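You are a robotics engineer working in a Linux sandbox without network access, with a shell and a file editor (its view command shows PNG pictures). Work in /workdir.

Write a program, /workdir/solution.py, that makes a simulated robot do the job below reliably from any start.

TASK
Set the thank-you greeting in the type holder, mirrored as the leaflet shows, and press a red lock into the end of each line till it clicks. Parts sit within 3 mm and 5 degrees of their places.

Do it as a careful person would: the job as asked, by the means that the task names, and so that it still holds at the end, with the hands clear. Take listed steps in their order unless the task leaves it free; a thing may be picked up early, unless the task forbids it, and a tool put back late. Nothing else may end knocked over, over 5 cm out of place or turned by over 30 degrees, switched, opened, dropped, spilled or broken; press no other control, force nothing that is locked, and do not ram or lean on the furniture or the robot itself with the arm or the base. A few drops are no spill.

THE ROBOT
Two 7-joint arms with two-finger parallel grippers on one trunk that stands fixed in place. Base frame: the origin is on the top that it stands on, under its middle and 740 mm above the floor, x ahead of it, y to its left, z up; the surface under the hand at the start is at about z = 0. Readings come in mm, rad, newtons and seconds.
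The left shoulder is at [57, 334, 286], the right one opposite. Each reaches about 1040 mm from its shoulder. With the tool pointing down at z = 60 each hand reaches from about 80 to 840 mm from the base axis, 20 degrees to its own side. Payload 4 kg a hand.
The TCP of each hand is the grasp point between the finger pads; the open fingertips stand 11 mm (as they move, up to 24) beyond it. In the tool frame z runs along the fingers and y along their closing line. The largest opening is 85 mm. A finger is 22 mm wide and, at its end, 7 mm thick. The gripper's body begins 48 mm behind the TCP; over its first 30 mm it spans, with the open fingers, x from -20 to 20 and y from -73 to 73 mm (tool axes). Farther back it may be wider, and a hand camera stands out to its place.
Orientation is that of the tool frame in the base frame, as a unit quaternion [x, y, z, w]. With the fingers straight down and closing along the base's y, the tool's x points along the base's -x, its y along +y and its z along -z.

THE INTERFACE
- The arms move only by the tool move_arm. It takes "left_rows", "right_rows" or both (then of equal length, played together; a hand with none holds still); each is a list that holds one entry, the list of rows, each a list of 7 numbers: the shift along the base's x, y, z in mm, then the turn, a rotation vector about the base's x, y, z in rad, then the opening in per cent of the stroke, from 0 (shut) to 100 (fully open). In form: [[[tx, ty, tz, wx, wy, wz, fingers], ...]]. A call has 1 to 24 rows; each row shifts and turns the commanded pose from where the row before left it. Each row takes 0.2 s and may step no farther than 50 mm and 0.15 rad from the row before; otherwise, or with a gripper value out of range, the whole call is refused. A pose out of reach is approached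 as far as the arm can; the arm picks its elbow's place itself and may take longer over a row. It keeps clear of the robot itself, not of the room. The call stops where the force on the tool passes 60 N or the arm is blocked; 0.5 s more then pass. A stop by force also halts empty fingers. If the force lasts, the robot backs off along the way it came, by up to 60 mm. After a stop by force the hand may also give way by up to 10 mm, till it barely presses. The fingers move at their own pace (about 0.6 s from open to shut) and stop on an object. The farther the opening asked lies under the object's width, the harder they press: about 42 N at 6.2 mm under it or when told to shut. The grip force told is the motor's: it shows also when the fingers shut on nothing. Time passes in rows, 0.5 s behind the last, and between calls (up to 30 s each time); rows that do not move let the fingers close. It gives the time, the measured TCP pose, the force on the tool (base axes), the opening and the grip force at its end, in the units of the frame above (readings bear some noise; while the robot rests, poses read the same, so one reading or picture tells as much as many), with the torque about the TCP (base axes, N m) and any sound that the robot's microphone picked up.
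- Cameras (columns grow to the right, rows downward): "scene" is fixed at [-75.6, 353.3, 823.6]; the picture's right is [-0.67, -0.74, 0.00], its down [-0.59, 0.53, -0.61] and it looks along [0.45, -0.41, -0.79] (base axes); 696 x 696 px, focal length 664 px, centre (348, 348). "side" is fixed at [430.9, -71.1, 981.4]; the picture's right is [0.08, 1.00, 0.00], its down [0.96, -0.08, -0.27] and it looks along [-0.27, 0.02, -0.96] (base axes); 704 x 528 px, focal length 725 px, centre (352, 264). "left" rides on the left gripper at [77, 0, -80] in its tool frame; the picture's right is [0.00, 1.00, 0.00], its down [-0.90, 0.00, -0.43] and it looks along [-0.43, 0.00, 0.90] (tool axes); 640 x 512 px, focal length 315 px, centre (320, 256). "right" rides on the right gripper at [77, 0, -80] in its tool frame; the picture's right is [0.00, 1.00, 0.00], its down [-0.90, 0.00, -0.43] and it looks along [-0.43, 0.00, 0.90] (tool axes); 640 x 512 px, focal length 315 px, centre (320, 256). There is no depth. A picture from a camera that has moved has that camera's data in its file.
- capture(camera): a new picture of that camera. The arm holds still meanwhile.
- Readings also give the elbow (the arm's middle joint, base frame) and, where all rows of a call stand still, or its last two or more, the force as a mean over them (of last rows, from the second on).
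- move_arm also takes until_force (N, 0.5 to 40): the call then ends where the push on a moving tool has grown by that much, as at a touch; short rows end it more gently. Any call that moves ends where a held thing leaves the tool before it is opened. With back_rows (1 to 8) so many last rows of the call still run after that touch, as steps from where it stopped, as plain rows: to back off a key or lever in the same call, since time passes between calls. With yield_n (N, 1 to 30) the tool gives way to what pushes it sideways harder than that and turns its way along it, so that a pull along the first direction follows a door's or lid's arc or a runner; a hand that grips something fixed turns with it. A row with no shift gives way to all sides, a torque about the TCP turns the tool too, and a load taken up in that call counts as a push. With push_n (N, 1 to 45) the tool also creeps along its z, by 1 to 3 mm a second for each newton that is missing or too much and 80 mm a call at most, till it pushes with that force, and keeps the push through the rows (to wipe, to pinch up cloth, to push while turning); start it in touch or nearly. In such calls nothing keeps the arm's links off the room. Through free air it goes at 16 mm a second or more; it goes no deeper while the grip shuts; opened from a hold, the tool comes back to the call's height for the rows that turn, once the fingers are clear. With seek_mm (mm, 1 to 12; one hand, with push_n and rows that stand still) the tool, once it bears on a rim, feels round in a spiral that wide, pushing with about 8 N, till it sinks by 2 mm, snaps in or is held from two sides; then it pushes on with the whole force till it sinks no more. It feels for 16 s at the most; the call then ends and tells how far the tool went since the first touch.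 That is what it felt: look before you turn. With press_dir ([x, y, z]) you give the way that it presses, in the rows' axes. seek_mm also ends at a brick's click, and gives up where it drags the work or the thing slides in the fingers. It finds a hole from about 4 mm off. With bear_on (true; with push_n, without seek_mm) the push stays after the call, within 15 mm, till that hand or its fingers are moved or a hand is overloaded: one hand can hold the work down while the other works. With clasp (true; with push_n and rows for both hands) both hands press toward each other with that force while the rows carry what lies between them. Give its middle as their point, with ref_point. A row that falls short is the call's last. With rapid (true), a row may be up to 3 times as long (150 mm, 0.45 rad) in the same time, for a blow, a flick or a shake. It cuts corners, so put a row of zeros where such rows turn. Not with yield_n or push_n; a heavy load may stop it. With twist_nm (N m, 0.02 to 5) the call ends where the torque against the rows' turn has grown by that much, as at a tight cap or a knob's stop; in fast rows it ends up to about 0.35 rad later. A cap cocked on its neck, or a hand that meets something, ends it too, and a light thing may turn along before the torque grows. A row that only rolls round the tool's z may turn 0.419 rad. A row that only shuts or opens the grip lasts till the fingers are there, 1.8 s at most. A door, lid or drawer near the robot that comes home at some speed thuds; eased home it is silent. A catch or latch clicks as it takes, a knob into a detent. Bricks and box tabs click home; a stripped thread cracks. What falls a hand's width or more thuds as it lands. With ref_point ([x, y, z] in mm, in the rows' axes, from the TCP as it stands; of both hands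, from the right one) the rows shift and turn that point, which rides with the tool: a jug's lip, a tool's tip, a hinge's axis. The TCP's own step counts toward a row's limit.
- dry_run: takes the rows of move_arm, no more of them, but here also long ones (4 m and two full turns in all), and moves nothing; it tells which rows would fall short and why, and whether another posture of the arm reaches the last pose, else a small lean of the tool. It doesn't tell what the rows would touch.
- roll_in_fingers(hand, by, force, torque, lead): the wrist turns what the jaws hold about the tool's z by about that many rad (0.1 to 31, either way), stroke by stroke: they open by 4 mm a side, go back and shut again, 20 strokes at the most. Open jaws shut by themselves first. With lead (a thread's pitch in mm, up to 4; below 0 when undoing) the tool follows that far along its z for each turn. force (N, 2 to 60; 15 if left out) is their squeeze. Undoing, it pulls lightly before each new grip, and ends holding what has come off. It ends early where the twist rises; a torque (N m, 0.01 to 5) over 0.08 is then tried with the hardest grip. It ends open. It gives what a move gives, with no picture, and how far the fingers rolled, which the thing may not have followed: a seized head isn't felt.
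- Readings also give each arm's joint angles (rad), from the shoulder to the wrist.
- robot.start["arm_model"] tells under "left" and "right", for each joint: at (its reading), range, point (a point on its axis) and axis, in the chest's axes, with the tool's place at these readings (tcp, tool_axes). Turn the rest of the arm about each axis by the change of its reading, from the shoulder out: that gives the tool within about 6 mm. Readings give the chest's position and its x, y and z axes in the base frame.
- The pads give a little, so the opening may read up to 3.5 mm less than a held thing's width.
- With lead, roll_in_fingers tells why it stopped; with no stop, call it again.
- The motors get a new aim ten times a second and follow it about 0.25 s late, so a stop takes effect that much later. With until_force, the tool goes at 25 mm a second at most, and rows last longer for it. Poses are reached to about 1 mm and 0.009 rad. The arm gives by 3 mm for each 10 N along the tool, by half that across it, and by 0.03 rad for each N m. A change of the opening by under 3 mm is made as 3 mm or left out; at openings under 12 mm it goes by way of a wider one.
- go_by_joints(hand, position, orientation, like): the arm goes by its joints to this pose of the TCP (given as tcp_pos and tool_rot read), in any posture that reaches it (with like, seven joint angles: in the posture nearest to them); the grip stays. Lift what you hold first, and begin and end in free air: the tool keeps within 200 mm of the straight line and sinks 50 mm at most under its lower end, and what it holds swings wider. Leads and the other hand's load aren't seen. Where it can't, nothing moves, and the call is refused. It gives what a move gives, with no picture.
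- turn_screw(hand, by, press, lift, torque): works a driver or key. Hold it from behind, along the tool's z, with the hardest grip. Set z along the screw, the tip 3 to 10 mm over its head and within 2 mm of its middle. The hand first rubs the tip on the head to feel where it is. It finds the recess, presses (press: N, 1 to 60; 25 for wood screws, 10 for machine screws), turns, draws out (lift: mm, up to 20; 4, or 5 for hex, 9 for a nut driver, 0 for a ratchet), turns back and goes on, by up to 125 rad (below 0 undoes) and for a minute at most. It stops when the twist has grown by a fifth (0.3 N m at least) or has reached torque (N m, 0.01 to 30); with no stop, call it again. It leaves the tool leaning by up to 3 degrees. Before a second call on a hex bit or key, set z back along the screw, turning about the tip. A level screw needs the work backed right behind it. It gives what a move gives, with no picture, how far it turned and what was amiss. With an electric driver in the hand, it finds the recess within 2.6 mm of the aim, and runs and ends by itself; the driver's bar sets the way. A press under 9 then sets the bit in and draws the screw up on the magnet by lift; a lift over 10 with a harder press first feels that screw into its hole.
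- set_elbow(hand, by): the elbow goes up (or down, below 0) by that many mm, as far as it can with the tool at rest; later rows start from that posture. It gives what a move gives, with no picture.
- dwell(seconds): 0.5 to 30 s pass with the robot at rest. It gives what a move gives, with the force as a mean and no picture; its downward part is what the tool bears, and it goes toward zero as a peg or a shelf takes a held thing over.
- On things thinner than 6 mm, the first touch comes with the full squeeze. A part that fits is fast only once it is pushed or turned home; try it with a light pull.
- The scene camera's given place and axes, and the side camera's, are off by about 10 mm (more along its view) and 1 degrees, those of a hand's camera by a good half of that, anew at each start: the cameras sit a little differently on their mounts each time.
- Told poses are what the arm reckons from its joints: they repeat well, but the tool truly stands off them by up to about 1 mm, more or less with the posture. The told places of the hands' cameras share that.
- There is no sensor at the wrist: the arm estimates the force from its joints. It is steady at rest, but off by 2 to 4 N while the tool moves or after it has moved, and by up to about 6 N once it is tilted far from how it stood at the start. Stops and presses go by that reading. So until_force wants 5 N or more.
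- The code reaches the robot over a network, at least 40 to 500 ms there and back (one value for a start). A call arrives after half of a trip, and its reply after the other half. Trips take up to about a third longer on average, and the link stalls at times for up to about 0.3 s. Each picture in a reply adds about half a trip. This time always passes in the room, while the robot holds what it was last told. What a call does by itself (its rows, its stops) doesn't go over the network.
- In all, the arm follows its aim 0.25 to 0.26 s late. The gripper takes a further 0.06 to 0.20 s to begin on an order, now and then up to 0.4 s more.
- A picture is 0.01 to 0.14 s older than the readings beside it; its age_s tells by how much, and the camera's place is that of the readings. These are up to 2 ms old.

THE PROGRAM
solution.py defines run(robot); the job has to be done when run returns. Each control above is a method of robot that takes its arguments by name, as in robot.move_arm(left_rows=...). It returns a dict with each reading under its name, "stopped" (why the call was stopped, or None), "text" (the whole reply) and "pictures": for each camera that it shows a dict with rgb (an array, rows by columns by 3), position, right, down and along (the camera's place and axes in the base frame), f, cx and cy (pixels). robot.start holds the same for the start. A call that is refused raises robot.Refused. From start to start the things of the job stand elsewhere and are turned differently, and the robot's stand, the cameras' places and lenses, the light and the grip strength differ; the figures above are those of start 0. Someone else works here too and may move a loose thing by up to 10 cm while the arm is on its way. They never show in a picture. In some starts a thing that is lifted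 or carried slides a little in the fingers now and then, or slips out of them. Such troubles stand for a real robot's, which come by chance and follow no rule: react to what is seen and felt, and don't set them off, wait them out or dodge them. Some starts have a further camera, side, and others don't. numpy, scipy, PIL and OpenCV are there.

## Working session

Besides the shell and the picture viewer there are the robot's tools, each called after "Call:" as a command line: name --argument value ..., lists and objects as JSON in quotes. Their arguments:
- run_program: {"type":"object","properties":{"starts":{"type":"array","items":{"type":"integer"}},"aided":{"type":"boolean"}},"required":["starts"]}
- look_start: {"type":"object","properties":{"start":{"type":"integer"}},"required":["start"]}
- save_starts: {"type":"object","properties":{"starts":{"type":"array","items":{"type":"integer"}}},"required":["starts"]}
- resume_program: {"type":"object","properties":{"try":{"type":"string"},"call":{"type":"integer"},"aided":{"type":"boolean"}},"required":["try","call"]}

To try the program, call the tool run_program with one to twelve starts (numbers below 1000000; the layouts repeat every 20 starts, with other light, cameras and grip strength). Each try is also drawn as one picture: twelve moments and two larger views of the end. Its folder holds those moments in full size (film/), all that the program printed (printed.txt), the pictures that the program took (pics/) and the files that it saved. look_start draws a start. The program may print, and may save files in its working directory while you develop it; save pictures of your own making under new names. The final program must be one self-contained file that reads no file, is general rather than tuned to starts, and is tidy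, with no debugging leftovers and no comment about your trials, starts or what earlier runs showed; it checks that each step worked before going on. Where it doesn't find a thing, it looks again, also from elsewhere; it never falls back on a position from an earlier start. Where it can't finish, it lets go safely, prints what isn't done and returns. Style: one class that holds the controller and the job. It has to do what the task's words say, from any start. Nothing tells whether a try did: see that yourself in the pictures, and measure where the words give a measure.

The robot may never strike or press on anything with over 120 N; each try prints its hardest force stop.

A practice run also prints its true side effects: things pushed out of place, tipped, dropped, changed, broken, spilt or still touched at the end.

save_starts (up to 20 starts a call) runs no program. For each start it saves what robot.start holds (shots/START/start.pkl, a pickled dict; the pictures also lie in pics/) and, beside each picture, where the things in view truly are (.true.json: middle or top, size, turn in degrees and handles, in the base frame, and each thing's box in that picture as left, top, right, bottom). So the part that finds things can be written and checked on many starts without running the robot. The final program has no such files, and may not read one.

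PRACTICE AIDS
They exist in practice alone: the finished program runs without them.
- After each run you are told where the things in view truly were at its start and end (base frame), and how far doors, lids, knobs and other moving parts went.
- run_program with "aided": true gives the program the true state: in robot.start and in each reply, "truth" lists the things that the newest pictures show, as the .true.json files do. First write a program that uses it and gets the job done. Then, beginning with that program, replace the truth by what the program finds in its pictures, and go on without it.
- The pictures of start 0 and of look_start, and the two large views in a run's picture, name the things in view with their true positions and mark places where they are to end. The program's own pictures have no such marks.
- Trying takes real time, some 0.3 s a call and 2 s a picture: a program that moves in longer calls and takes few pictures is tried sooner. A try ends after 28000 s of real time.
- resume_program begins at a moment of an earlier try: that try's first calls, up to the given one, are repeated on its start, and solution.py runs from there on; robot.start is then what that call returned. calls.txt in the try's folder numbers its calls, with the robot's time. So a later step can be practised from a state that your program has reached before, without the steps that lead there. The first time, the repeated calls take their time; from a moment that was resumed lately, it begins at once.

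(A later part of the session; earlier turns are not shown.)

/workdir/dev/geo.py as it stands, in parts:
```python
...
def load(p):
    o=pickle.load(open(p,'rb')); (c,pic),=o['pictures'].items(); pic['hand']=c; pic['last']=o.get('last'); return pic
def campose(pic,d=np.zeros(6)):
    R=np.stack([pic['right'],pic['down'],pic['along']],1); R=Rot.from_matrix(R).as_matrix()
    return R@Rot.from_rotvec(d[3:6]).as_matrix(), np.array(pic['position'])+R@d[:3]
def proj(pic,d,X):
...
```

View /workdir/pics/x.png

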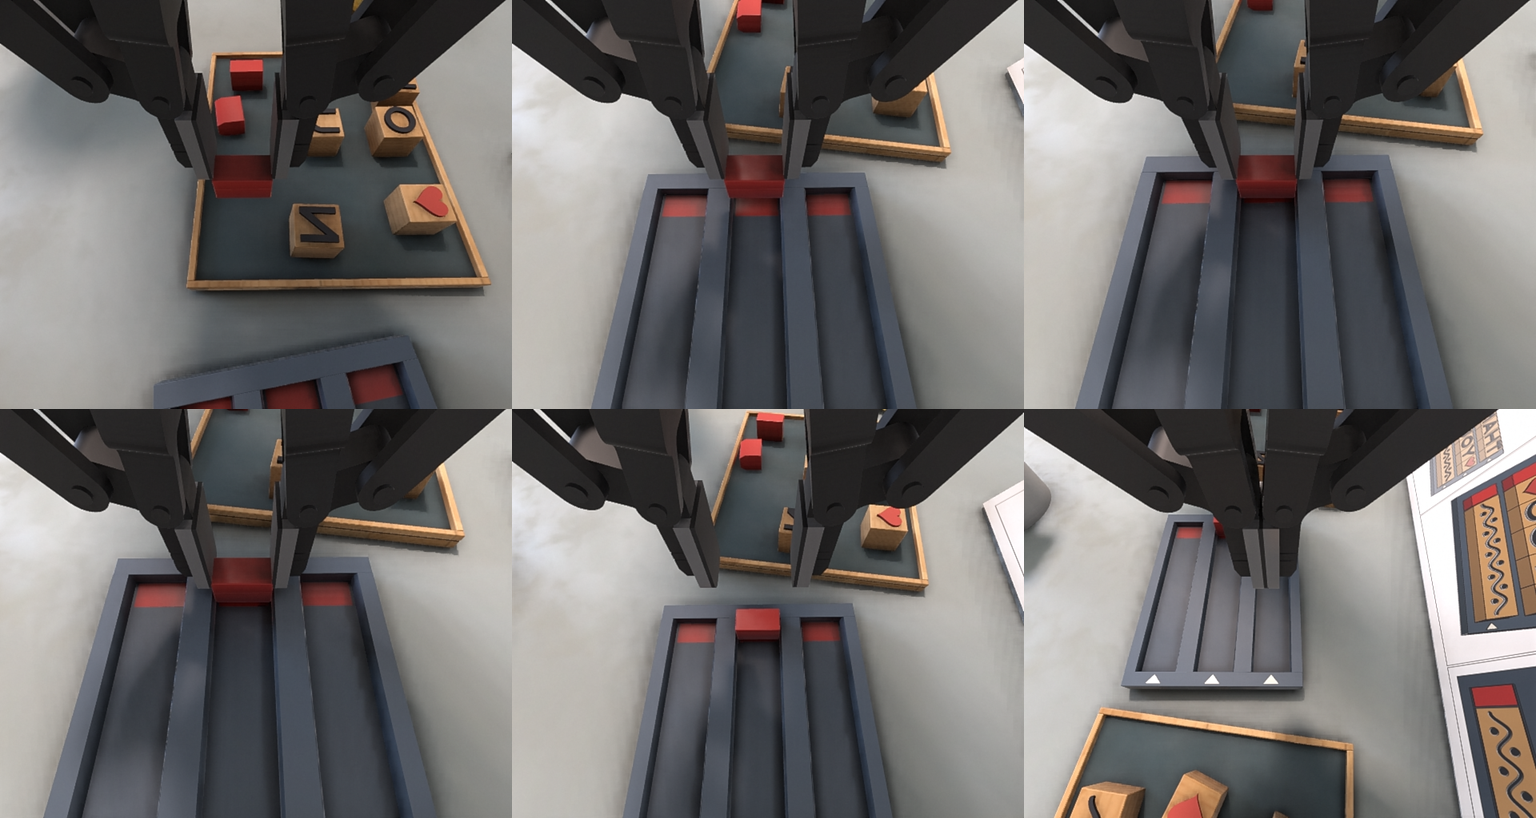

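```bash
cd /workdir; cat > dev/p1.py <<'E'
"""Sets the mirrored thank-you greeting in the type holder and locks its three lines.

Everything is found with the two hand cameras, by fitting the edges of small models of the
holder, the boards and the parts. The holder also serves to calibrate both cameras.
Lengths are in mm, angles in degrees, and a pose is a 4 x 4 matrix.
"""
import itertools
from types import SimpleNamespace as Record

import cv2
import numpy as np
from scipy.optimize import least_squares
from scipy.spatial.transform import Rotation

# The job. In the holder's frame the white arrows lie at +x and the first line at +y.
LINES = (("T", "H", "A", "N", "K"), ("heart", "Y", "O", "U", "heart"), ("border",))
WIDTH = {"T": 24, "H": 26, "A": 28, "N": 26, "K": 25, "Y": 27, "O": 28, "U": 26,
         "heart": 24, "border": 129, "lock": 14}
BLOCKS = tuple(kind for kind in WIDTH if kind != "lock")
SAME_BOTH_WAYS = ("H", "N", "O", "lock")
DEPTH, BODY, RELIEF, LOCK_HEIGHT = 26.0, 20.6, 2.3, 20.0
LINE_Y = (41.0, 0.0, -41.0)
HOLDER_X, HOLDER_Y, RAIL, FLOOR = 82.3, 63.0, 13.0, 5.0
CHANNEL_X, CHANNEL_Y = 72.4, 14.3
ARROW_X, LOCK_X = 78.4, -64.7
BOARD_X, BOARD_Y, BOARD_RIM, BOARD_FLOOR, BOARD_TOP = 105.0, 85.0, 4.0, 6.0, 10.0
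AREA = (40, 480, -500, 500)

X, Y, Z = np.eye(3)
SHARP, CREASE, OUTLINE, PAINT = range(4)
NO_TINT, LESS_WOOD, LESS_RED = (0, 0, 0), (-1, 0, 1), (-1, 1, 0)
LIGHTER, DARKER = (1, 1, 0), (-1, -1, -1)


# ---------------------------------------------------------------- poses

def frame(rotation=np.eye(3), origin=(0, 0, 0)):
    pose = np.eye(4)
    pose[:3, :3], pose[:3, 3] = rotation, origin
    return pose


def turn(axis, angle):
    return frame(Rotation.from_rotvec(np.multiply(axis, angle), degrees=True).as_matrix())


def shift(x=0.0, y=0.0, z=0.0):
    return frame(origin=(x, y, z))


def level(x, y, z, yaw):
    return shift(x, y, z) @ turn(Z, yaw)


def twist(six):
    return frame(Rotation.from_rotvec(six[3:], degrees=True).as_matrix(), six[:3])


def apply(pose, points):
    return np.asarray(points) @ pose[:3, :3].T + pose[:3, 3]


def inverse(pose):
    return frame(pose[:3, :3].T, -pose[:3, :3].T @ pose[:3, 3])


def unit(vectors):
    vectors = np.asarray(vectors, float)
    return vectors / np.maximum(np.linalg.norm(vectors, axis=-1, keepdims=True), 1e-9)


def bearing(vector):
    return np.degrees(np.arctan2(vector[1], vector[0]))


def wrap(angle):
    return (angle + 180) % 360 - 180


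def rotation_between(start, end):
    return Rotation.from_matrix(end[:3, :3] @ start[:3, :3].T).as_rotvec(degrees=True)


def distance(first, second):
    return np.linalg.norm(first[:3, 3] - second[:3, 3])


def tilt(pose):
    return np.degrees(np.arccos(np.clip(pose[2, 2], -1, 1)))


# ---------------------------------------------------------------- models

def oval(x, y, half_x, half_y, start=0, end=360, steps=24):
    angles = np.radians(np.linspace(start, end, steps + 1))[:steps if end - start == 360 else None]
    return list(zip(x + half_x * np.cos(angles), y + half_y * np.sin(angles)))


def mirrored(half):
    return list(half) + [(-x, y) for x, y in reversed(half) if x]


def glyph(kind):
    """The raised face of a block as seen from above: its outlines and its holes."""
    if kind == "heart":
        t = np.linspace(0, 2 * np.pi, 40, endpoint=False)
        height = 13 * np.cos(t) - 5 * np.cos(2 * t) - 2 * np.cos(3 * t) - np.cos(4 * t)
        return [list(zip(9.5 * np.sin(t) ** 3, 0.59 * height + 1.6))], []
    if kind == "border":
        x = np.linspace(-61.5, 61.5, 81)
        wave = np.c_[x, 4.5 * np.cos(2 * np.pi * x / 24.4)]
        side = unit(np.gradient(wave, axis=0))[:, ::-1] * (-1.05, 1.05)
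        dots = [oval(12.2 * k, 4.5 if k % 2 else -4.5, 2.6, 2.6, steps=8) for k in range(-4, 5)]
        return [np.vstack([wave + side, (wave - side)[::-1]])] + dots, []
    outline = {
        "T": mirrored([(9, 10), (9, 6.3), (1.9, 6.3), (1.9, -10)]),
        "H": mirrored([(6.9, 1.9), (6.9, 10), (10.6, 10), (10.6, -10), (6.9, -10), (6.9, -1.9)]),
        "A": mirrored([(1.8, 10), (11.3, -10), (7.2, -10), (5.3, -6)]),
        "N": [(-10.1, 10), (-6.4, 10), (-6.4, -4.3), (6.6, 10), (10.1, 10),
              (10.1, -10), (6.4, -10), (6.4, 4.3), (-6.6, -10), (-10.1, -10)],
        "K": [(-9.7, 10), (-4.3, 10), (6.1, 1), (6.1, 10), (9.8, 10), (9.8, -10), (6.1, -10),
              (6.1, -3.8), (2.6, -1.2), (-5, -10), (-9.8, -10), (-0.3, 1.3)],
        "Y": mirrored([(0, 2.2), (6.6, 10), (11.1, 10), (1.9, -1.2), (1.9, -10)]),
        "O": oval(0, 0, 11.3, 10),
        "U": [(10.3, 10)] + oval(0, -1.5, 10.3, 8.5, 0, -180, 12) + [(-10.3, 10), (-6.6, 10)]
             + oval(0, -1.5, 6.6, 4.8, -180, 0, 10) + [(6.6, 10)],
    }[kind]
    holes = {"A": [[(0, 5.2), (3.6, -2.4), (-3.6, -2.4)]], "O": [oval(0, 0, 7.6, 6.3)]}
    return [outline], holes.get(kind, [])


def sides(polygon):
    """Start, end and outward normal of each side."""
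    starts = np.array(polygon, float)
    ends = np.roll(starts, -1, axis=0)
    sense = np.sign(np.sum(starts[:, 0] * ends[:, 1] - starts[:, 1] * ends[:, 0]))
    return list(zip(starts, ends, sense * unit(ends - starts)[:, ::-1] * (1, -1)))


def edge(start, end, first, second, mode, tint, step, out=None):
    """Samples of an edge between two faces; the colour changes by `tint` toward `out`."""
    start, end = np.array(start, float), np.array(end, float)
    count = max(1, round(np.linalg.norm(end - start) / step))
    out = np.add(first, second) if out is None else out
    return [np.r_[start + (end - start) * (i + 0.5) / count, unit(end - start),
                  first, second, out, tint, mode] for i in range(count)]


def prism_edges(profile, half_y, tint, step):
    """Edges of a convex x-z profile drawn out along y."""
    faces = [(np.insert(a, 1, 0), np.insert(b, 1, 0), np.insert(n, 1, 0))
             for a, b, n in sides(profile)]
    rows = []
    for i, (start, end, normal) in enumerate(faces):
        before = faces[i - 1][2]
        mode = OUTLINE if normal @ before > 0.8 else SHARP
        rows += edge(start - half_y * Y, start + half_y * Y, normal, before, mode, tint, step)
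        for way in (Y, -Y):
            rows += edge(start + half_y * way, end + half_y * way, normal, way, SHARP, tint, step)
    return rows


def ring_edges(polygon, z, mode, tint, step, hole=False):
    rows = []
    for start, end, normal in sides(polygon):
        wall = np.r_[-normal if hole else normal, 0]
        rows += edge(np.r_[start, z], np.r_[end, z], Z if mode == PAINT else wall, Z,
                     mode, tint, step, wall)
    return rows


def rectangle(half_x, half_y, x=0.0, y=0.0):
    return [(x + half_x, y + half_y), (x - half_x, y + half_y),
            (x - half_x, y - half_y), (x + half_x, y - half_y)]


def box(x0, x1, y0, y1, z0, z1):
    """A solid, as its middle and its half sizes."""
    low, high = np.array([x0, y0, z0], float), np.array([x1, y1, z1], float)
    return (low + high) / 2, abs(high - low) / 2


def make_shape(rows, solids, **more):
    rows = np.array(rows)
    points, along, first, second, out, tint = (rows[:, i:i + 3] for i in range(0, 18, 3))
    return Record(points=points, along=along, first=first, second=second, out=out, tint=tint,
                  mode=rows[:, 18], solids=solids, **more)


def part_shape(kind):
    """A block or a lock, with its origin in the middle of its body."""
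    half = np.array([WIDTH[kind], DEPTH, LOCK_HEIGHT if kind == "lock" else BODY]) / 2
    x, y, z = half
    if kind == "lock":
        profile = mirrored([(x, z), (x, 6 - z), (x - 2, -z)])
        rows, ink = prism_edges(profile, y, LESS_RED, 1.5), None
        solids = [box(-x, x, -y, y, -z, z)]
    else:
        profile = rectangle(x, z)
        rows = prism_edges(profile, y, LESS_WOOD, 3.0 if kind == "border" else 2.0)
        ink = np.zeros((int(DEPTH) * 4, WIDTH[kind] * 4), np.uint8)
        for hole, polygons in enumerate(glyph(kind)):
            for polygon in polygons:
                rows += ring_edges(polygon, z, CREASE, LIGHTER, 2.0, hole)
                rows += ring_edges(polygon, z + RELIEF, OUTLINE, LIGHTER, 2.0, hole)
                pixels = np.round(((np.array(polygon) + (x, y)) * 4 - 0.5) * 16).astype(np.int32)
                cv2.fillPoly(ink, [pixels], 0 if hole else 255, shift=4)
        ink = cv2.GaussianBlur(ink.astype(np.float32) / 255, (0, 0), 2.5)
        solids = [box(-x, x, -y, y, -z, z), box(2.5 - x, x - 2.5, 3 - y, y - 3, z, z + RELIEF)]
    corners = np.array([(a, side, b) for a, b in profile for side in (-y, y)])
    return make_shape(rows, solids, half=half, corners=corners, ink=ink)


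def holder_shape():
    rows = ring_edges(rectangle(HOLDER_X, HOLDER_Y), RAIL, SHARP, NO_TINT, 4.0)
    for y in LINE_Y:
        rows += ring_edges(rectangle(CHANNEL_X, CHANNEL_Y, 0, y), RAIL, SHARP, NO_TINT, 4.0, True)
        rows += ring_edges([(74.2, y), (80.5, y + 5.3), (80.5, y - 5.3)], RAIL, PAINT, DARKER, 2.0)
        rows += edge((-58.9, y - 10, FLOOR), (-58.9, y + 10, FLOOR), Z, Z, PAINT, LESS_RED, 4.0, X)
    walls = [-HOLDER_Y] + [y + s * CHANNEL_Y for y in LINE_Y[::-1] for s in (-1, 1)] + [HOLDER_Y]
    solids = [box(-HOLDER_X, HOLDER_X, a, b, 0, RAIL) for a, b in zip(walls[::2], walls[1::2])]
    solids += [box(s * CHANNEL_X, s * HOLDER_X, -HOLDER_Y, HOLDER_Y, 0, RAIL) for s in (-1, 1)]
    return make_shape(rows, solids + [box(-HOLDER_X, HOLDER_X, -HOLDER_Y, HOLDER_Y, 0, FLOOR)])


def board_shape():
    x, y = BOARD_X - BOARD_RIM, BOARD_Y - BOARD_RIM
    rows = ring_edges(rectangle(BOARD_X, BOARD_Y), BOARD_TOP, OUTLINE, LESS_WOOD, 6.0)
    rows += ring_edges(rectangle(x, y), BOARD_TOP, OUTLINE, LESS_WOOD, 6.0, True)
    rows += ring_edges(rectangle(x, y), BOARD_FLOOR, CREASE, LESS_WOOD, 6.0, True)
    solids = [box(s * x, s * BOARD_X, -BOARD_Y, BOARD_Y, 0, BOARD_TOP) for s in (-1, 1)]
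    solids += [box(-BOARD_X, BOARD_X, s * y, s * BOARD_Y, 0, BOARD_TOP) for s in (-1, 1)]
    return make_shape(rows, solids + [box(-x, x, -y, y, 0, BOARD_FLOOR)])


SHAPES = {kind: part_shape(kind) for kind in WIDTH}
SHAPES.update(holder=holder_shape(), board=board_shape())


def fingertip(opening):
    """How far the fingertips stand beyond the TCP."""
    return np.sqrt(57.15 ** 2 - (opening / 2 - 6.0) ** 2) - 33.1


def gripper_boxes(opening, margin=0.0):
    """Pads, finger backs, links and palm in the tool frame."""
    inner, tip = opening / 2, fingertip(opening)
    boxes = [box(-21, 21, -45, 45, -78, -48), box(-38, 38, -38, 38, -150, -78)]
    for s in (-1, 1):
        boxes += [box(-11, 11, s * inner, s * (inner + 6.8), tip - 38, tip),
                  box(-7.5, 7.5, s * (inner + 6.8), s * (inner + 12.8), tip - 38, tip - 4),
                  box(-19.5, 19.5, s * (inner - 3), s * (inner + 36), -78, tip - 38)]
    return [(middle, half + margin) for middle, half in boxes]


def placed(pose, boxes):
    return [(pose @ shift(*middle), half) for middle, half in boxes]


def solids_of(things):
    return [solid for thing in things for solid in placed(thing.pose, SHAPES[thing.kind].solids)]


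def box_corners(pose, half):
    return apply(pose, np.array(list(itertools.product((-1, 1), repeat=3))) * half)


def in_solid_frames(points, solids):
    poses = np.array([pose for pose, _ in solids])
    local = (points[None] - poses[:, None, :3, 3]) @ poses[:, :3, :3]
    return local, np.array([half for _, half in solids])[:, None]


def hidden(points, eye, solids):
    """Which points have a solid between them and the eye."""
    if not solids or not len(points):
        return np.zeros(len(points), bool)
    local, half = in_solid_frames(np.vstack([points, eye]), solids)
    ray = local[:, -1:] - local[:, :-1]
    ray[abs(ray) < 1e-9] = 1e-9
    low, high = (0.1 - half - local[:, :-1]) / ray, (half - 0.1 - local[:, :-1]) / ray
    enter, leave = np.minimum(low, high).max(2), np.maximum(low, high).min(2)
    return ((leave > np.maximum(enter, 0)) & (enter < 1)).any(0)


def clearance(points, solids):
    """The least distance from the points to the solids; below zero inside one."""
    local, half = in_solid_frames(points, solids)
    beyond = abs(local) - half
    return (np.linalg.norm(np.maximum(beyond, 0), axis=2) + np.minimum(beyond.max(2), 0)).min()


# ---------------------------------------------------------------- pictures

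def make_view(picture, mount, tool, opening):
    """A picture with its camera's pose and with colour maps that are free of its cast."""
    axes = np.stack([picture["right"], picture["down"], picture["along"]], axis=1)
    told = frame(Rotation.from_matrix(axes).as_matrix(), picture["position"])
    image = cv2.GaussianBlur(np.asarray(picture["rgb"], np.float32), (0, 0), 0.7)
    red, green, blue = np.moveaxis(np.log(image + 10), 2, 0)
    warmth, redness = red - blue, red - 2 * green + blue
    grey = (green >= np.percentile(green, 55)) & (warmth < np.percentile(warmth, 80))
    if grey.any():
        warmth, redness = warmth - np.median(warmth[grey]), redness - np.median(redness[grey])
    return Record(told=told, camera=told @ mount, focal=picture["f"], tool=tool, image=image,
                  centre=np.array([picture["cx"], picture["cy"]]) - 0.5,
                  size=np.array(image.shape[1::-1]), light=blue, warmth=warmth,
                  red=(redness > 0.3) & (warmth > 0.2),
                  wood=(warmth > 0.27) & (redness < 0.3) & (redness > -0.55),
                  gripper=placed(tool, gripper_boxes(opening, 0.8)))


def project(view, points, camera=None):
    local = apply(inverse(view.camera if camera is None else camera), points)
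    return view.focal * local[..., :2] / np.maximum(local[..., 2:], 1.0) + view.centre


def slide_to_height(view, point, z):
    """The point at height z that looks the same from the camera."""
    eye = view.camera[:3, 3]
    return eye + (point - eye) * (z - eye[2]) / (point[2] - eye[2])


def pick_up_colours(image, pixels):
    pixels = np.clip(pixels, -50, 5000).astype(np.float32)
    return cv2.remap(image.astype(np.float32, copy=False), pixels[..., 0], pixels[..., 1],
                     cv2.INTER_LINEAR)


def in_picture(view, pixels, margin):
    return ((pixels > margin) & (pixels < view.size - 1 - margin)).all(-1)


def silhouette(view, points):
    mask = np.zeros(view.red.shape, np.uint8)
    hull = cv2.convexHull(np.clip(project(view, points), -3000, 3000).astype(np.float32))
    cv2.fillConvexPoly(mask, np.round(hull * 8).astype(np.int32), 1, shift=3)
    return mask.astype(bool)


def covered(view, solids, grow=0):
    mask = np.zeros(view.red.shape, bool)
    for pose, half in solids:
        mask |= silhouette(view, box_corners(pose, half + grow))
    return mask


def plan_of(view, z):
    """A millimetre grid on the plane z: its points, their pixels and which are in sight."""
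    x, y = np.meshgrid(np.arange(*AREA[:2]), np.arange(*AREA[2:]))
    points = np.stack([x, y, np.full(x.shape, z)], axis=-1).astype(float)
    pixels = project(view, points)
    steep = unit(view.camera[:3, 3] - points)[..., 2] > 0.6
    free = pick_up_colours(covered(view, view.gripper), pixels) < 0.5
    return Record(points=points, pixels=pixels, seen=in_picture(view, pixels, 2) & steep & free)


def peaks(scores, least, apart, count):
    """Row and column of the highest local maxima."""
    top = cv2.dilate(scores, np.ones((2 * apart + 1, 2 * apart + 1), np.uint8))
    found = np.argwhere((scores >= top) & (scores > least))
    return found[np.argsort(-scores[tuple(found.T)])[:count]]


# ---------------------------------------------------------------- fitting a model's edges

def visible_edges(view, shape, pose, solids):
    """The edge samples that the view should show, with their normals in the picture."""
    eye = view.camera[:3, 3]
    sight = apply(inverse(pose), eye) - shape.points
    first, second = (sight * shape.first).sum(1) > 0, (sight * shape.second).sum(1) > 0
    shown = np.select([shape.mode == CREASE, shape.mode == OUTLINE],
                      [first & second, (first != second) & (second | (shape.second[:, 2] < 1))],
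                      first | second)
    points = apply(pose, shape.points)
    pixels = project(view, points)
    index = np.flatnonzero(shown & in_picture(view, pixels, 6))
    own = placed(pose, shape.solids) if len(shape.solids) > 2 else []
    index = index[~hidden(points[index], eye, solids + view.gripper + own)]
    pixels = pixels[index]

    def way(vectors):
        return project(view, apply(pose, (shape.points + 0.1 * vectors)[index])) - pixels

    along = unit(way(shape.along))
    normal = along[:, ::-1] * (-1, 1)
    normal *= np.where((normal * way(shape.out)).sum(1) < 0, -1, 1)[:, None]
    tinted = (shape.mode != SHARP) | (first != second)
    tint = (shape.tint * tinted[:, None])[index]
    across = abs(normal @ pixels.T - (normal * pixels).sum(1)[:, None])
    beside = abs(along @ pixels.T - (along * pixels).sum(1)[:, None])
    crowded = ((across > 0.3) & (across < 2.5) & (beside < 5) & (abs(along @ along.T) > 0.95))
    keep = tint.any(1) | ~crowded.any(1)
    return index[keep], pixels[keep], normal[keep], tint[keep]


def match_edges(view, shape, pose, solids, reach):
    """Looks along each edge sample's normal, `reach` pixels each way, for the edge itself."""
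    index, pixels, normal, tint = visible_edges(view, shape, pose, solids)
    offset = strength = np.zeros(len(index))
    if len(index):
        steps = np.arange(-reach - 1, reach + 1.01, 0.5)
        line = pixels[:, None] + steps[None, :, None] * normal[:, None]
        side = (normal[:, ::-1] * (-1, 1))[:, None]
        colours = sum(pick_up_colours(view.image, line + k * side) for k in (-2, -1, 0, 1, 2)) / 5
        change = colours[:, 2:] - colours[:, :-2]
        slope = np.linalg.norm(change, axis=2)
        crest = (slope[:, 1:-1] >= slope[:, 2:]) & (slope[:, 1:-1] >= slope[:, :-2])
        crest &= (change[:, 1:-1] * tint[:, None]).sum(2) >= 0
        merit = crest * np.sqrt(slope[:, 1:-1]) * np.exp(-(steps[2:-2] / reach) ** 2)
        best, rows = merit.argmax(1), np.arange(len(index))
        before, top, after = (slope[rows, best + k] for k in range(3))
        fine = (before - after) / np.minimum(before - 2 * top + after, -1e-6) / 4
        offset, strength = steps[best + 2] + np.clip(fine, -0.5, 0.5), top * (merit.max(1) > 0)
    return Record(view=view, index=index, points=shape.points[index], normal=normal,
                  pixels=pixels + offset[:, None] * normal, offset=offset,
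                  weight=np.clip((strength - 1.5) / 6, 0, 1))


def edge_errors(match, pose, camera=None):
    pixels = project(match.view, apply(pose, match.points), camera)
    return ((pixels - match.pixels) * match.normal).sum(1)


def fit(views, kind, pose, solids, slack, reaches=(5, 3, 2, 1.5), axes=np.eye(3)):
    """Moves a model onto the edges in the views.

    `slack` tells how far it may well be from `pose`, along and about `axes`. The result's
    `support` is the share of its edges that were found, in its worst direction.
    """
    shape, start, moved = SHAPES[kind], pose, np.zeros(6)
    pivot = frame(axes, pose[:3, 3])
    stiffness = np.diag(1.0 / np.square(slack))
    for reach in reaches:
        matches = [match_edges(view, shape, pose, solids, reach) for view in views]
        weight = np.concatenate([match.weight for match in matches])
        for _ in range(3):
            slopes = []
            for match in matches:
                camera, points = match.view.camera, apply(pose, match.points)
                local = apply(inverse(camera), points)
                depth = -(match.normal * local[:, :2]).sum(1) / local[:, 2]
                pull = np.c_[match.normal, depth] * match.view.focal / local[:, 2:]
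                pull = pull @ camera[:3, :3].T
                swing = np.radians(np.cross(points - pose[:3, 3], pull))
                slopes.append(np.c_[pull @ axes, swing @ axes])
            slopes = np.vstack(slopes)
            errors = np.concatenate([edge_errors(match, pose) for match in matches])
            trust = weight / (1 + (errors / (0.3 * reach)) ** 2)
            moved -= np.linalg.solve(slopes.T * trust @ slopes + stiffness,
                                     slopes.T @ (trust * errors) + stiffness @ moved)
            pose = pivot @ twist(moved) @ inverse(pivot) @ start
    matches = [match_edges(view, shape, pose, solids, 2) for view in views]
    found = np.concatenate([np.minimum(3 * m.weight, 1) * np.exp(-(m.offset / 0.9) ** 2)
                            for m in matches])
    along = abs(np.vstack([shape.along[m.index] for m in matches]))
    shares = [found[group].sum() / (group.sum() + 3) for group in (along > 0.7).T[:2]]
    return Record(kind=kind, pose=pose, matches=matches, support=min(shares),
                  overall=found.sum() / (len(found) + 5))


# ---------------------------------------------------------------- finding things in a view

def holder_guesses(view):
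    """Poses from pairs of white arrows that have red patches or locks a line's length off."""
    plan = plan_of(view, RAIL)
    light = pick_up_colours(view.light, plan.pixels)
    spots = cv2.GaussianBlur(light, (0, 0), 1.6)
    spots = (spots - cv2.morphologyEx(spots, cv2.MORPH_OPEN, np.ones((11, 11)))) * plan.seen
    arrows = plan.points[tuple(peaks(spots, 0.12, 5, 150).T)]
    red = cv2.blur(view.red.astype(np.float32), (5, 5))
    eye, guesses = view.camera[:3, 3], []
    for first, second in itertools.permutations(arrows, 2):
        span = np.linalg.norm(first - second)
        for i, j in ((0, 1), (1, 2), (0, 2)):
            scale = span / (LINE_Y[i] - LINE_Y[j])
            if not 0.87 < scale < 1.15:
                continue
            pose = (level(*(eye + (first - eye) / scale), bearing(first - second) - 90)
                    @ shift(-ARROW_X, -LINE_Y[i], -RAIL))
            marks = [[(LOCK_X + x, y, z) for x in (-3, 3) for z in (FLOOR, FLOOR + LOCK_HEIGHT)]
                     for y in LINE_Y]
            reds = pick_up_colours(red, project(view, apply(pose, marks))).max(1).sum()
            if reds > 1.3:
                third = slide_to_height(view, apply(pose, (ARROW_X, LINE_Y[3 - i - j], RAIL)), RAIL)
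                whole = np.linalg.norm(arrows - third, axis=1).min() < 3
                guesses.append((reds + whole + 0.1 * (j - i) - 3 * abs(scale - 1), pose))
    return [pose for _, pose in sorted(guesses, key=lambda guess: -guess[0])[:8]]


def find_boards(view, solids):
    """Boards show as thin wooden frames."""
    plan = plan_of(view, BOARD_TOP - 1)
    warmth = np.clip(pick_up_colours(view.warmth, plan.pixels), -0.1, 0.4)
    rims = cv2.morphologyEx(warmth, cv2.MORPH_TOPHAT, np.ones((13, 13))) * plan.seen
    rims = cv2.GaussianBlur(np.minimum(rims / 0.25, 1).astype(np.float32), (0, 0), 1.5)[::2, ::2]
    yaws, scores = np.arange(0, 180, 2), []
    for yaw in yaws:
        corners = apply(turn(Z, yaw), [(*c, 0) for c in rectangle(BOARD_X - 2, BOARD_Y - 2)])
        outline = np.zeros((141, 141), np.float32)
        cv2.polylines(outline, [np.round(corners[:, :2] / 2 + 70).astype(np.int32)], True, 1.0)
        scores.append(cv2.filter2D(rims, -1, outline / outline.sum(),
                                   borderType=cv2.BORDER_CONSTANT))
    scores, boards = np.array(scores), []
    for row, column in peaks(scores.max(0), 0.35, 60, 2):
        x, y, _ = plan.points[2 * row, 2 * column]
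        guess = level(x, y, 0, yaws[scores[:, row, column].argmax()])
        board = fit([view], "board", guess, solids, (4, 4, 0.01, 0.01, 0.01, 2))
        board.score = scores[:, row, column].max()
        if board.support > 0.4:
            boards.append(board)
    return boards


def ink_channel(image, kind):
    """A mix of colours in which the glyph is dark and the wood light."""
    return image @ np.float32((-0.3, 1.0, 0.0) if kind == "heart" else (1.0, 0.0, -0.5))


def correlation(first, second):
    return float(unit(first - first.mean()) @ unit(second - second.mean()))


def likeness(view, kind, pose, solids):
    """How well the face of a block at this pose agrees with the view, up to 1."""
    shape, eye = SHAPES[kind], view.camera[:3, 3]
    rows, columns = np.mgrid[4:shape.ink.shape[0] - 3:4, 4:shape.ink.shape[1] - 3:4].reshape(2, -1)
    points = np.c_[columns / 4, rows / 4, np.full(len(rows), BODY + RELIEF / 2)] - shape.half
    points = apply(pose, points)
    pixels = project(view, points)
    seen = in_picture(view, pixels, 1) & ~hidden(points, eye, solids + view.gripper)
    if seen.mean() < 0.35 or unit(eye - pose[:3, 3]) @ pose[:3, 2] < 0.25:
        return 0.0
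    ink, pixels = shape.ink[rows, columns][seen], pixels[seen][None]
    bare = ink < 0.1
    if not bare.any() or pick_up_colours(view.wood, pixels)[0][bare].mean() < 0.4:
        return 0.0
    if (pick_up_colours(view.red, pixels)[0] @ ink > 0.4 * ink.sum()) != (kind == "heart"):
        return 0.0
    return correlation(ink_channel(pick_up_colours(view.image, pixels)[0], kind), -ink)


def glyph_templates():
    """Each face at every tenth degree on a 37 mm square, with the part of it that counts."""
    x, y = np.meshgrid(np.arange(-18, 19), np.arange(-18, 19))
    templates = {}
    for kind in BLOCKS:
        half = SHAPES[kind].half
        yaws = np.arange(0, 180 if kind in SAME_BOTH_WAYS else 360, 10)
        local = np.array([apply(turn(Z, -yaw), np.c_[x.ravel(), y.ravel(), 0 * x.ravel()])
                          for yaw in yaws])[..., :2]
        outside = (abs(local) - half[:2]).max(2)
        face = 1 - pick_up_colours(SHAPES[kind].ink, (local + half[:2]) * 4 - 0.5)
        face -= 0.6 * np.clip(outside + 0.5, 0, 1)
        mask = ((outside < 1.5) & (abs(local[..., 0]) < 15.5)).astype(np.float32)
        face = unit((face - (face * mask).sum(1, keepdims=True) / mask.sum(1, keepdims=True)) * mask)
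        templates[kind] = Record(yaws=yaws, face=face.astype(np.float32), mask=mask)
    return templates


TEMPLATES = glyph_templates()


def glyph_guesses(view, z):
    """Kinds and poses of the blocks that may show their faces at about the height z."""
    plan = plan_of(view, z)
    image = pick_up_colours(view.image, plan.pixels)
    wood = (pick_up_colours(view.wood | view.red, plan.pixels) > 0.5) & plan.seen
    disc = cv2.getStructuringElement(cv2.MORPH_ELLIPSE, (11, 11))
    whole = cv2.morphologyEx(wood.astype(np.uint8), cv2.MORPH_CLOSE, disc)
    rows, columns = np.nonzero(cv2.distanceTransform(whole, cv2.DIST_L2, 3) > 6)
    guesses = []
    for kind, template in TEMPLATES.items():
        windows = np.lib.stride_tricks.sliding_window_view(
            np.pad(ink_channel(image, kind), 18), (37, 37))
        scores, yaws = np.zeros((2,) + wood.shape, np.float32)
        for i in range(0, len(rows), 4000):
            at = rows[i:i + 4000], columns[i:i + 4000]
            patches = windows[at].reshape(len(at[0]), -1)
            spread = (patches ** 2 @ template.mask.T
                      - (patches @ template.mask.T) ** 2 / template.mask.sum(1))
            match = patches @ template.face.T / np.sqrt(np.maximum(spread, 1e3))
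            scores[at], yaws[at] = match.max(1), template.yaws[match.argmax(1)]
        for row, column in peaks(scores, 0.5, 8, 6):
            middle = plan.points[row, column] - (BODY + RELIEF) / 2 * Z
            pose = level(*middle, yaws[row, column])
            if kind == "border":
                options = [pose @ turn(Z, a) @ shift(12.2 * k) @ turn(Z, 180 * k)
                           for k in range(-4, 5) for a in (-6, -3, 0, 3, 6)]
                guesses.append((kind, max(options, key=lambda p: likeness(view, kind, p, []))))
            else:
                guesses += [(kind, pose @ turn(Z, a)) for a in ((0, 90) if kind == "O" else (0,))]
    return guesses


RESTS = {"upright": np.eye(4), "inverted": turn(X, 180), "on side": turn(Y, 90),
         "on other side": turn(Y, -90), "on end": turn(X, 90), "on other end": turn(X, -90)}


def underside(kind, pose):
    """How far a part at this pose reaches below its origin."""
    shape = SHAPES[kind]
    relief = RELIEF if kind != "lock" and pose[2, 2] < -0.9 else 0
    return relief - (shape.corners @ pose[2, :3]).min()


def overlap(view, mask, kind, pose):
    """How well a part's silhouette is filled by the mask, and bounded by it."""
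    inside = silhouette(view, apply(pose, SHAPES[kind].corners))
    ring = cv2.dilate(inside.astype(np.uint8), np.ones((7, 7), np.uint8)).astype(bool) & ~inside
    return mask[inside].mean() - mask[ring].mean() if inside.any() and ring.any() else 0.0


def outline_guesses(view, mask, kind, point, floor):
    """For each way to rest, the pose near the point whose silhouette suits the mask best."""
    corners = SHAPES[kind].corners
    size = view.focal / np.linalg.norm(point - view.camera[:3, 3])
    radius = int(1.4 * size * np.linalg.norm(SHAPES[kind].half)) + 4
    play = int(12 * size) + 2
    middle = np.round(project(view, point))
    patch = cv2.getRectSubPix(mask.astype(np.float32), (2 * (radius + play) + 1,) * 2, tuple(middle))
    guesses = []
    for rest in RESTS.values():
        origin = slide_to_height(view, point, floor + underside(kind, rest))
        options = []
        for yaw in range(0, 180, 3 if kind == "border" else 10):
            pose = level(*origin, yaw) @ rest
            hull = cv2.convexHull(np.float32(project(view, apply(pose, corners)) - middle + radius))
            inside = np.zeros((2 * radius + 1,) * 2, np.float32)
            cv2.fillConvexPoly(inside, np.round(hull * 8).astype(np.int32), 1.0, shift=3)
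            ring = cv2.dilate(inside, np.ones((7, 7), np.uint8)) - inside
            scores = cv2.matchTemplate(patch, inside / inside.sum() - ring / ring.sum(), cv2.TM_CCORR)
            _, score, _, at = cv2.minMaxLoc(scores)
            options.append((score, yaw, at))
        score, yaw, at = max(options)
        sight = np.r_[(middle + at - play - view.centre) / view.focal, 1]
        origin = slide_to_height(view, apply(view.camera, sight), origin[2])
        guesses += [(score, level(*origin, yaw + a) @ rest) for a in (0, 180)]
    return guesses
E
cat > dev/t1.py <<'E'
import sys,time,pickle; sys.path.insert(0,'dev')
from p1 import *
from PIL import Image
np.set_printoptions(suppress=True,precision=2,linewidth=200)
dl,dr=np.load('dev/d0.npy')
def mount(d): return twist(np.r_[d[:3],np.degrees(d[3:])])
def V(p,cal=True):
    o=pickle.load(open(p,'rb')); (h,pic),=o['pictures'].items(); l=o['last']
    return make_view(pic,mount(dl if h=='left' else dr) if cal else np.eye(4),frame(Rotation.from_quat(l[h+'_tool_rot']).as_matrix(),l[h+'_tcp_pos']),l[h+'_grip_width'])
def show(v,fits,k=2):
    im=cv2.resize(np.clip(v.image,0,255).astype(np.uint8),None,fx=k,fy=k,interpolation=cv2.INTER_CUBIC)
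    for f in fits:
        for m in f.matches:
            if m.view is v:
                for p,o,w in zip(project(v,apply(f.pose,m.points)),m.offset,m.weight):
                    cv2.circle(im,tuple(np.round((p+.5)*k-.5).astype(int).tolist()),1,(0,255,0) if abs(o)<.8 and w>.2 else (0,80,255),-1)
    return im
if __name__=='__main__':
  D='runs/004_start0/'
  for n in ['h%d'%i for i in range(11)]+['i0','i3']:
    v=V(D+n+'.pkl',False); t=time.time(); g=holder_guesses(v); t1=time.time()
    F=[fit([v],'holder',p,[],(8,8,8,1,1,2)) for p in g]
    print(n,round(t1-t,2),round(time.time()-t1,2),[(round(f.support,2)) for f in F],max(F,key=lambda f:f.support).pose[:3,3] if F else None)
  for n in ['g2','g4','r1','r2','h2']:
    v=V(D+n+'.pkl'); t=time.time(); B=find_boards(v,[]); print(n,'boards',[(b.pose[:3,3],bearing(b.pose[:,0]).round(1),b.score,b.support) for b in B],time.time()-t)
    t=time.time(); G=glyph_guesses(v,28); print(len(G),time.time()-t)
    for k,p in G:
        f=fit([v],k,p,[],(3,3,.5,.3,.3,6)); l=likeness(v,k,f.pose,[])
        if l>.55: print('   ',k,f.pose[:3,3],bearing(f.pose[:,0]).round(1),round(l,2),round(f.support,2),round(f.overall,2))
    print(time.time()-t)
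E
python3 dev/t1.py
```

```text
h0 0.14 0.14 [np.float64(0.8), np.float64(0.8), np.float64(0.8), np.float64(0.15), np.float64(0.49), np.float64(0.53), np.float64(0.17), np.float64(0.13)] [255.38 -54.06   9.2 ]
h1 0.13 0.14 [np.float64(0.86), np.float64(0.86), np.float64(0.86), np.float64(0.14), np.float64(0.16), np.float64(0.59), np.float64(0.5), np.float64(0.13)] [247.85 -61.46   8.69]
h2 0.13 0.12 [np.float64(0.84), np.float64(0.84), np.float64(0.84), np.float64(0.15), np.float64(0.5), np.float64(0.49), np.float64(0.18)] [252.31 -60.68  12.75]
h3 0.08 0.1 [np.float64(0.89), np.float64(0.89), np.float64(0.89), np.float64(0.5), np.float64(0.13), np.float64(0.52)] [247.73 -70.68   8.92]
h4 0.09 0.15 [np.float64(0.87), np.float64(0.87), np.float64(0.87), np.float64(0.23), np.float64(0.1), np.float64(0.18), np.float64(0.45), np.float64(0.49)] [254.63 -78.42   9.21]
h5 0.07 0.11 [np.float64(0.75), np.float64(0.75), np.float64(0.75), np.float64(0.44), np.float64(0.46), np.float64(0.12)] [254.17 -73.78  12.84]
h6 0.06 0.15 [np.float64(0.76), np.float64(0.77), np.float64(0.76), np.float64(0.17), np.float64(0.11), np.float64(0.13), np.float64(0.48), np.float64(0.43)] [254.67 -77.47   8.68]
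h7 0.09 0.16 [np.float64(0.42), np.float64(0.92), np.float64(0.26), np.float64(0.22), np.float64(0.12), np.float64(0.16), np.float64(0.52), np.float64(0.19)] [264.04 -78.75   9.15]
h8 0.12 0.13 [np.float64(0.8), np.float64(0.81), np.float64(0.8), np.float64(0.13), np.float64(0.34), np.float64(0.55), np.float64(0.14)] [271.65 -71.62   9.03]
h9 0.13 0.15 [np.float64(0.81), np.float64(0.81), np.float64(0.81), np.float64(0.16), np.float64(0.13), np.float64(0.12), np.float64(0.15), np.float64(0.52)] [268.72 -72.12  12.05]
h10 0.06 0.14 [np.float64(0.78), np.float64(0.78), np.float64(0.78), np.float64(0.18), np.float64(0.49), np.float64(0.22), np.float64(0.14), np.float64(0.31)] [255.   -80.02   6.23]
i0 0.12 0.15 [np.float64(0.87), np.float64(0.87), np.float64(0.87), np.float64(0.16), np.float64(0.15), np.float64(0.41), np.float64(0.52), np.float64(0.14)] [258.08 -66.51  -5.88]
i3 0.09 0.1 [np.float64(0.78), np.float64(0.78), np.float64(0.78), np.float64(0.49), np.float64(0.44)] [261.18 -71.44  -4.28]
g2 boards [(array([281.81, 153.11,   0.  ]), np.float64(89.2), np.float32(0.54722), np.float64(0.4275139254297243))] 0.5108010768890381
18 0.14588499069213867
    T [282.58 215.72  15.97] -90.9 0.91 0.72 0.75
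    H [270.34  78.03  16.07] 86.6 0.71 0.37 0.52
    N [270.39  78.08  16.16] 86.7 0.9 0.68 0.72
    K [345.59 193.52  16.61] -96.4 0.95 0.72 0.79
    K [333.85 144.9   16.52] -90.7 0.55 0.22 0.35
    K [334.   161.02  16.48] 89.6 0.55 0.23 0.38
    O [333.89 152.69  16.31] 89.3 0.97 0.89 0.92
    O [333.49 153.2   16.45] 177.6 0.69 0.17 0.35
    O [283.17 153.58  16.77] -0.4 0.58 0.53 0.54
    U [281.81 153.48  16.37] -90.7 0.95 0.86 0.9
    U [333.98 153.62  16.64] -90.3 0.59 0.36 0.58
    heart [332.95  90.55  16.31] -90.7 0.95 0.8 0.85
0.27912330627441406
g4 boards [(array([281.71, 151.75,   0.  ]), np.float64(89.5), np.float32(0.7691346), np.float64(0.41684505669520927))] 0.5013623237609863
18 0.15372252464294434
    T [283.14 215.36  16.11] -90.9 0.88 0.62 0.76
    H [270.97  78.14  15.86] 86.4 0.69 0.43 0.59
    N [270.99  78.19  15.88] 86.4 0.94 0.78 0.81
    K [333.76 143.93  16.59] -91.0 0.55 0.33 0.37
    K [334.01 160.49  16.51] 90.0 0.55 0.22 0.33
    Y [283.22 214.67  16.56] -90.6 0.55 0.26 0.44
    O [334.03 152.48  16.41] 89.3 0.93 0.81 0.83
    O [334.68 152.11  16.82] 178.1 0.63 0.29 0.37
    O [282.01 153.16  15.97] 89.4 0.56 0.09 0.4
    U [282.16 153.2   16.32] -90.2 0.96 0.75 0.73
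    U [333.8  152.32  16.92] -90.8 0.62 0.35 0.5
    U [283.19 206.69  16.54] 89.3 0.56 0.3 0.39
0.2865777015686035
r1 boards [(array([ 285.62, -280.23,   -0.  ]), np.float64(89.6), np.float32(0.74906826), np.float64(0.4058649096660064))] 0.49182772636413574
19 1.1126456260681152
    T [ 285.56 -280.01   17.06] 0.4 0.73 0.49 0.51
    H [ 285.44 -280.01   16.57] 90.2 0.97 0.74 0.71
    H [ 279.22 -331.94   16.79] 47.4 0.62 0.21 0.26
    A [ 283.44 -328.05   16.04] 136.0 0.64 0.33 0.51
    N [ 285.36 -279.82   16.57] 91.1 0.68 0.35 0.5
    K [ 283.57 -327.3    17.08] -133.8 0.57 0.19 0.43
    Y [ 283.18 -327.81   16.28] -44.0 0.95 0.8 0.83
    heart [ 281.58 -217.83   16.  ] 164.6 0.92 0.82 0.78
    border [ 233.39 -279.69   16.07] -90.2 0.92 0.92 0.93
    border [ 233.39 -279.69   16.07] -90.2 0.92 0.92 0.93
    border [ 233.39 -279.69   16.07] -90.2 0.92 0.92 0.93
    border [ 233.39 -279.69   16.07] -90.2 0.92 0.92 0.93
    border [ 233.39 -279.69   16.07] -90.2 0.92 0.92 0.93
    border [ 233.39 -279.69   16.07] -90.2 0.92 0.92 0.93
1.3076679706573486
r2 boards [(array([ 285.05, -279.89,   -0.  ]), np.float64(89.9), np.float32(0.6307602), np.float64(0.4358754190971938))] 0.5157678127288818
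26 1.0799477100372314
    T [ 286.5  -279.35   16.88] 0.1 0.69 0.45 0.6
    T [ 279.2  -331.99   16.59] 134.3 0.59 0.24 0.29
    T [ 283.91 -320.69   16.52] -168.1 0.6 0.19 0.2
    H [ 285.5  -279.61   16.45] 90.0 0.97 0.86 0.89
    H [ 279.86 -331.12   16.62] 49.2 0.64 0.14 0.28
    A [ 336.38 -231.96   16.81] 166.2 0.96 0.71 0.75
    A [ 283.63 -328.01   16.22] 136.5 0.57 0.41 0.56
    N [ 285.52 -279.5    16.47] 90.3 0.7 0.5 0.68
    Y [ 283.17 -327.75   16.12] -43.6 0.91 0.81 0.84
    Y [ 335.72 -231.71   16.38] -13.8 0.58 0.35 0.56
    heart [ 281.64 -217.73   16.13] 164.3 0.95 0.76 0.78
    border [ 233.47 -279.66   16.15] -90.3 0.9 0.91 0.91
    border [ 233.47 -279.66   16.15] -90.3 0.9 0.9 0.91
    border [ 233.47 -279.66   16.15] -90.3 0.9 0.9 0.91
    border [ 233.47 -279.66   16.15] -90.3 0.9 0.91 0.91
    border [ 233.47 -279.66   16.15] -90.3 0.9 0.91 0.91
    border [ 233.47 -279.66   16.15] -90.3 0.9 0.91 0.91
1.333669900894165
h2 boards [(array([ 284.24, -279.37,   -0.  ]), np.float64(89.9), np.float32(0.43553397), np.float64(0.4877196913105055))] 0.4569847583770752
15 0.7227776050567627
    H [271.85  78.58  16.51] 86.9 0.66 0.55 0.66
    A [ 335.06 -231.69   16.74] 166.8 0.88 0.76 0.81
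    N [271.77  78.5   16.26] 86.6 0.85 0.74 0.8
    Y [ 334.56 -231.65   16.49] -13.1 0.59 0.42 0.6
    heart [ 280.34 -217.78   16.33] 164.9 0.95 0.83 0.88
    border [ 232.2  -279.74   16.51] -90.1 0.92 0.82 0.88
    border [ 232.21 -279.74   16.51] -90.1 0.92 0.82 0.88
    border [ 232.21 -279.74   16.51] -90.1 0.92 0.82 0.88
    border [ 232.18 -267.63   16.44] 89.8 0.73 0.53 0.65
0.842308521270752
```

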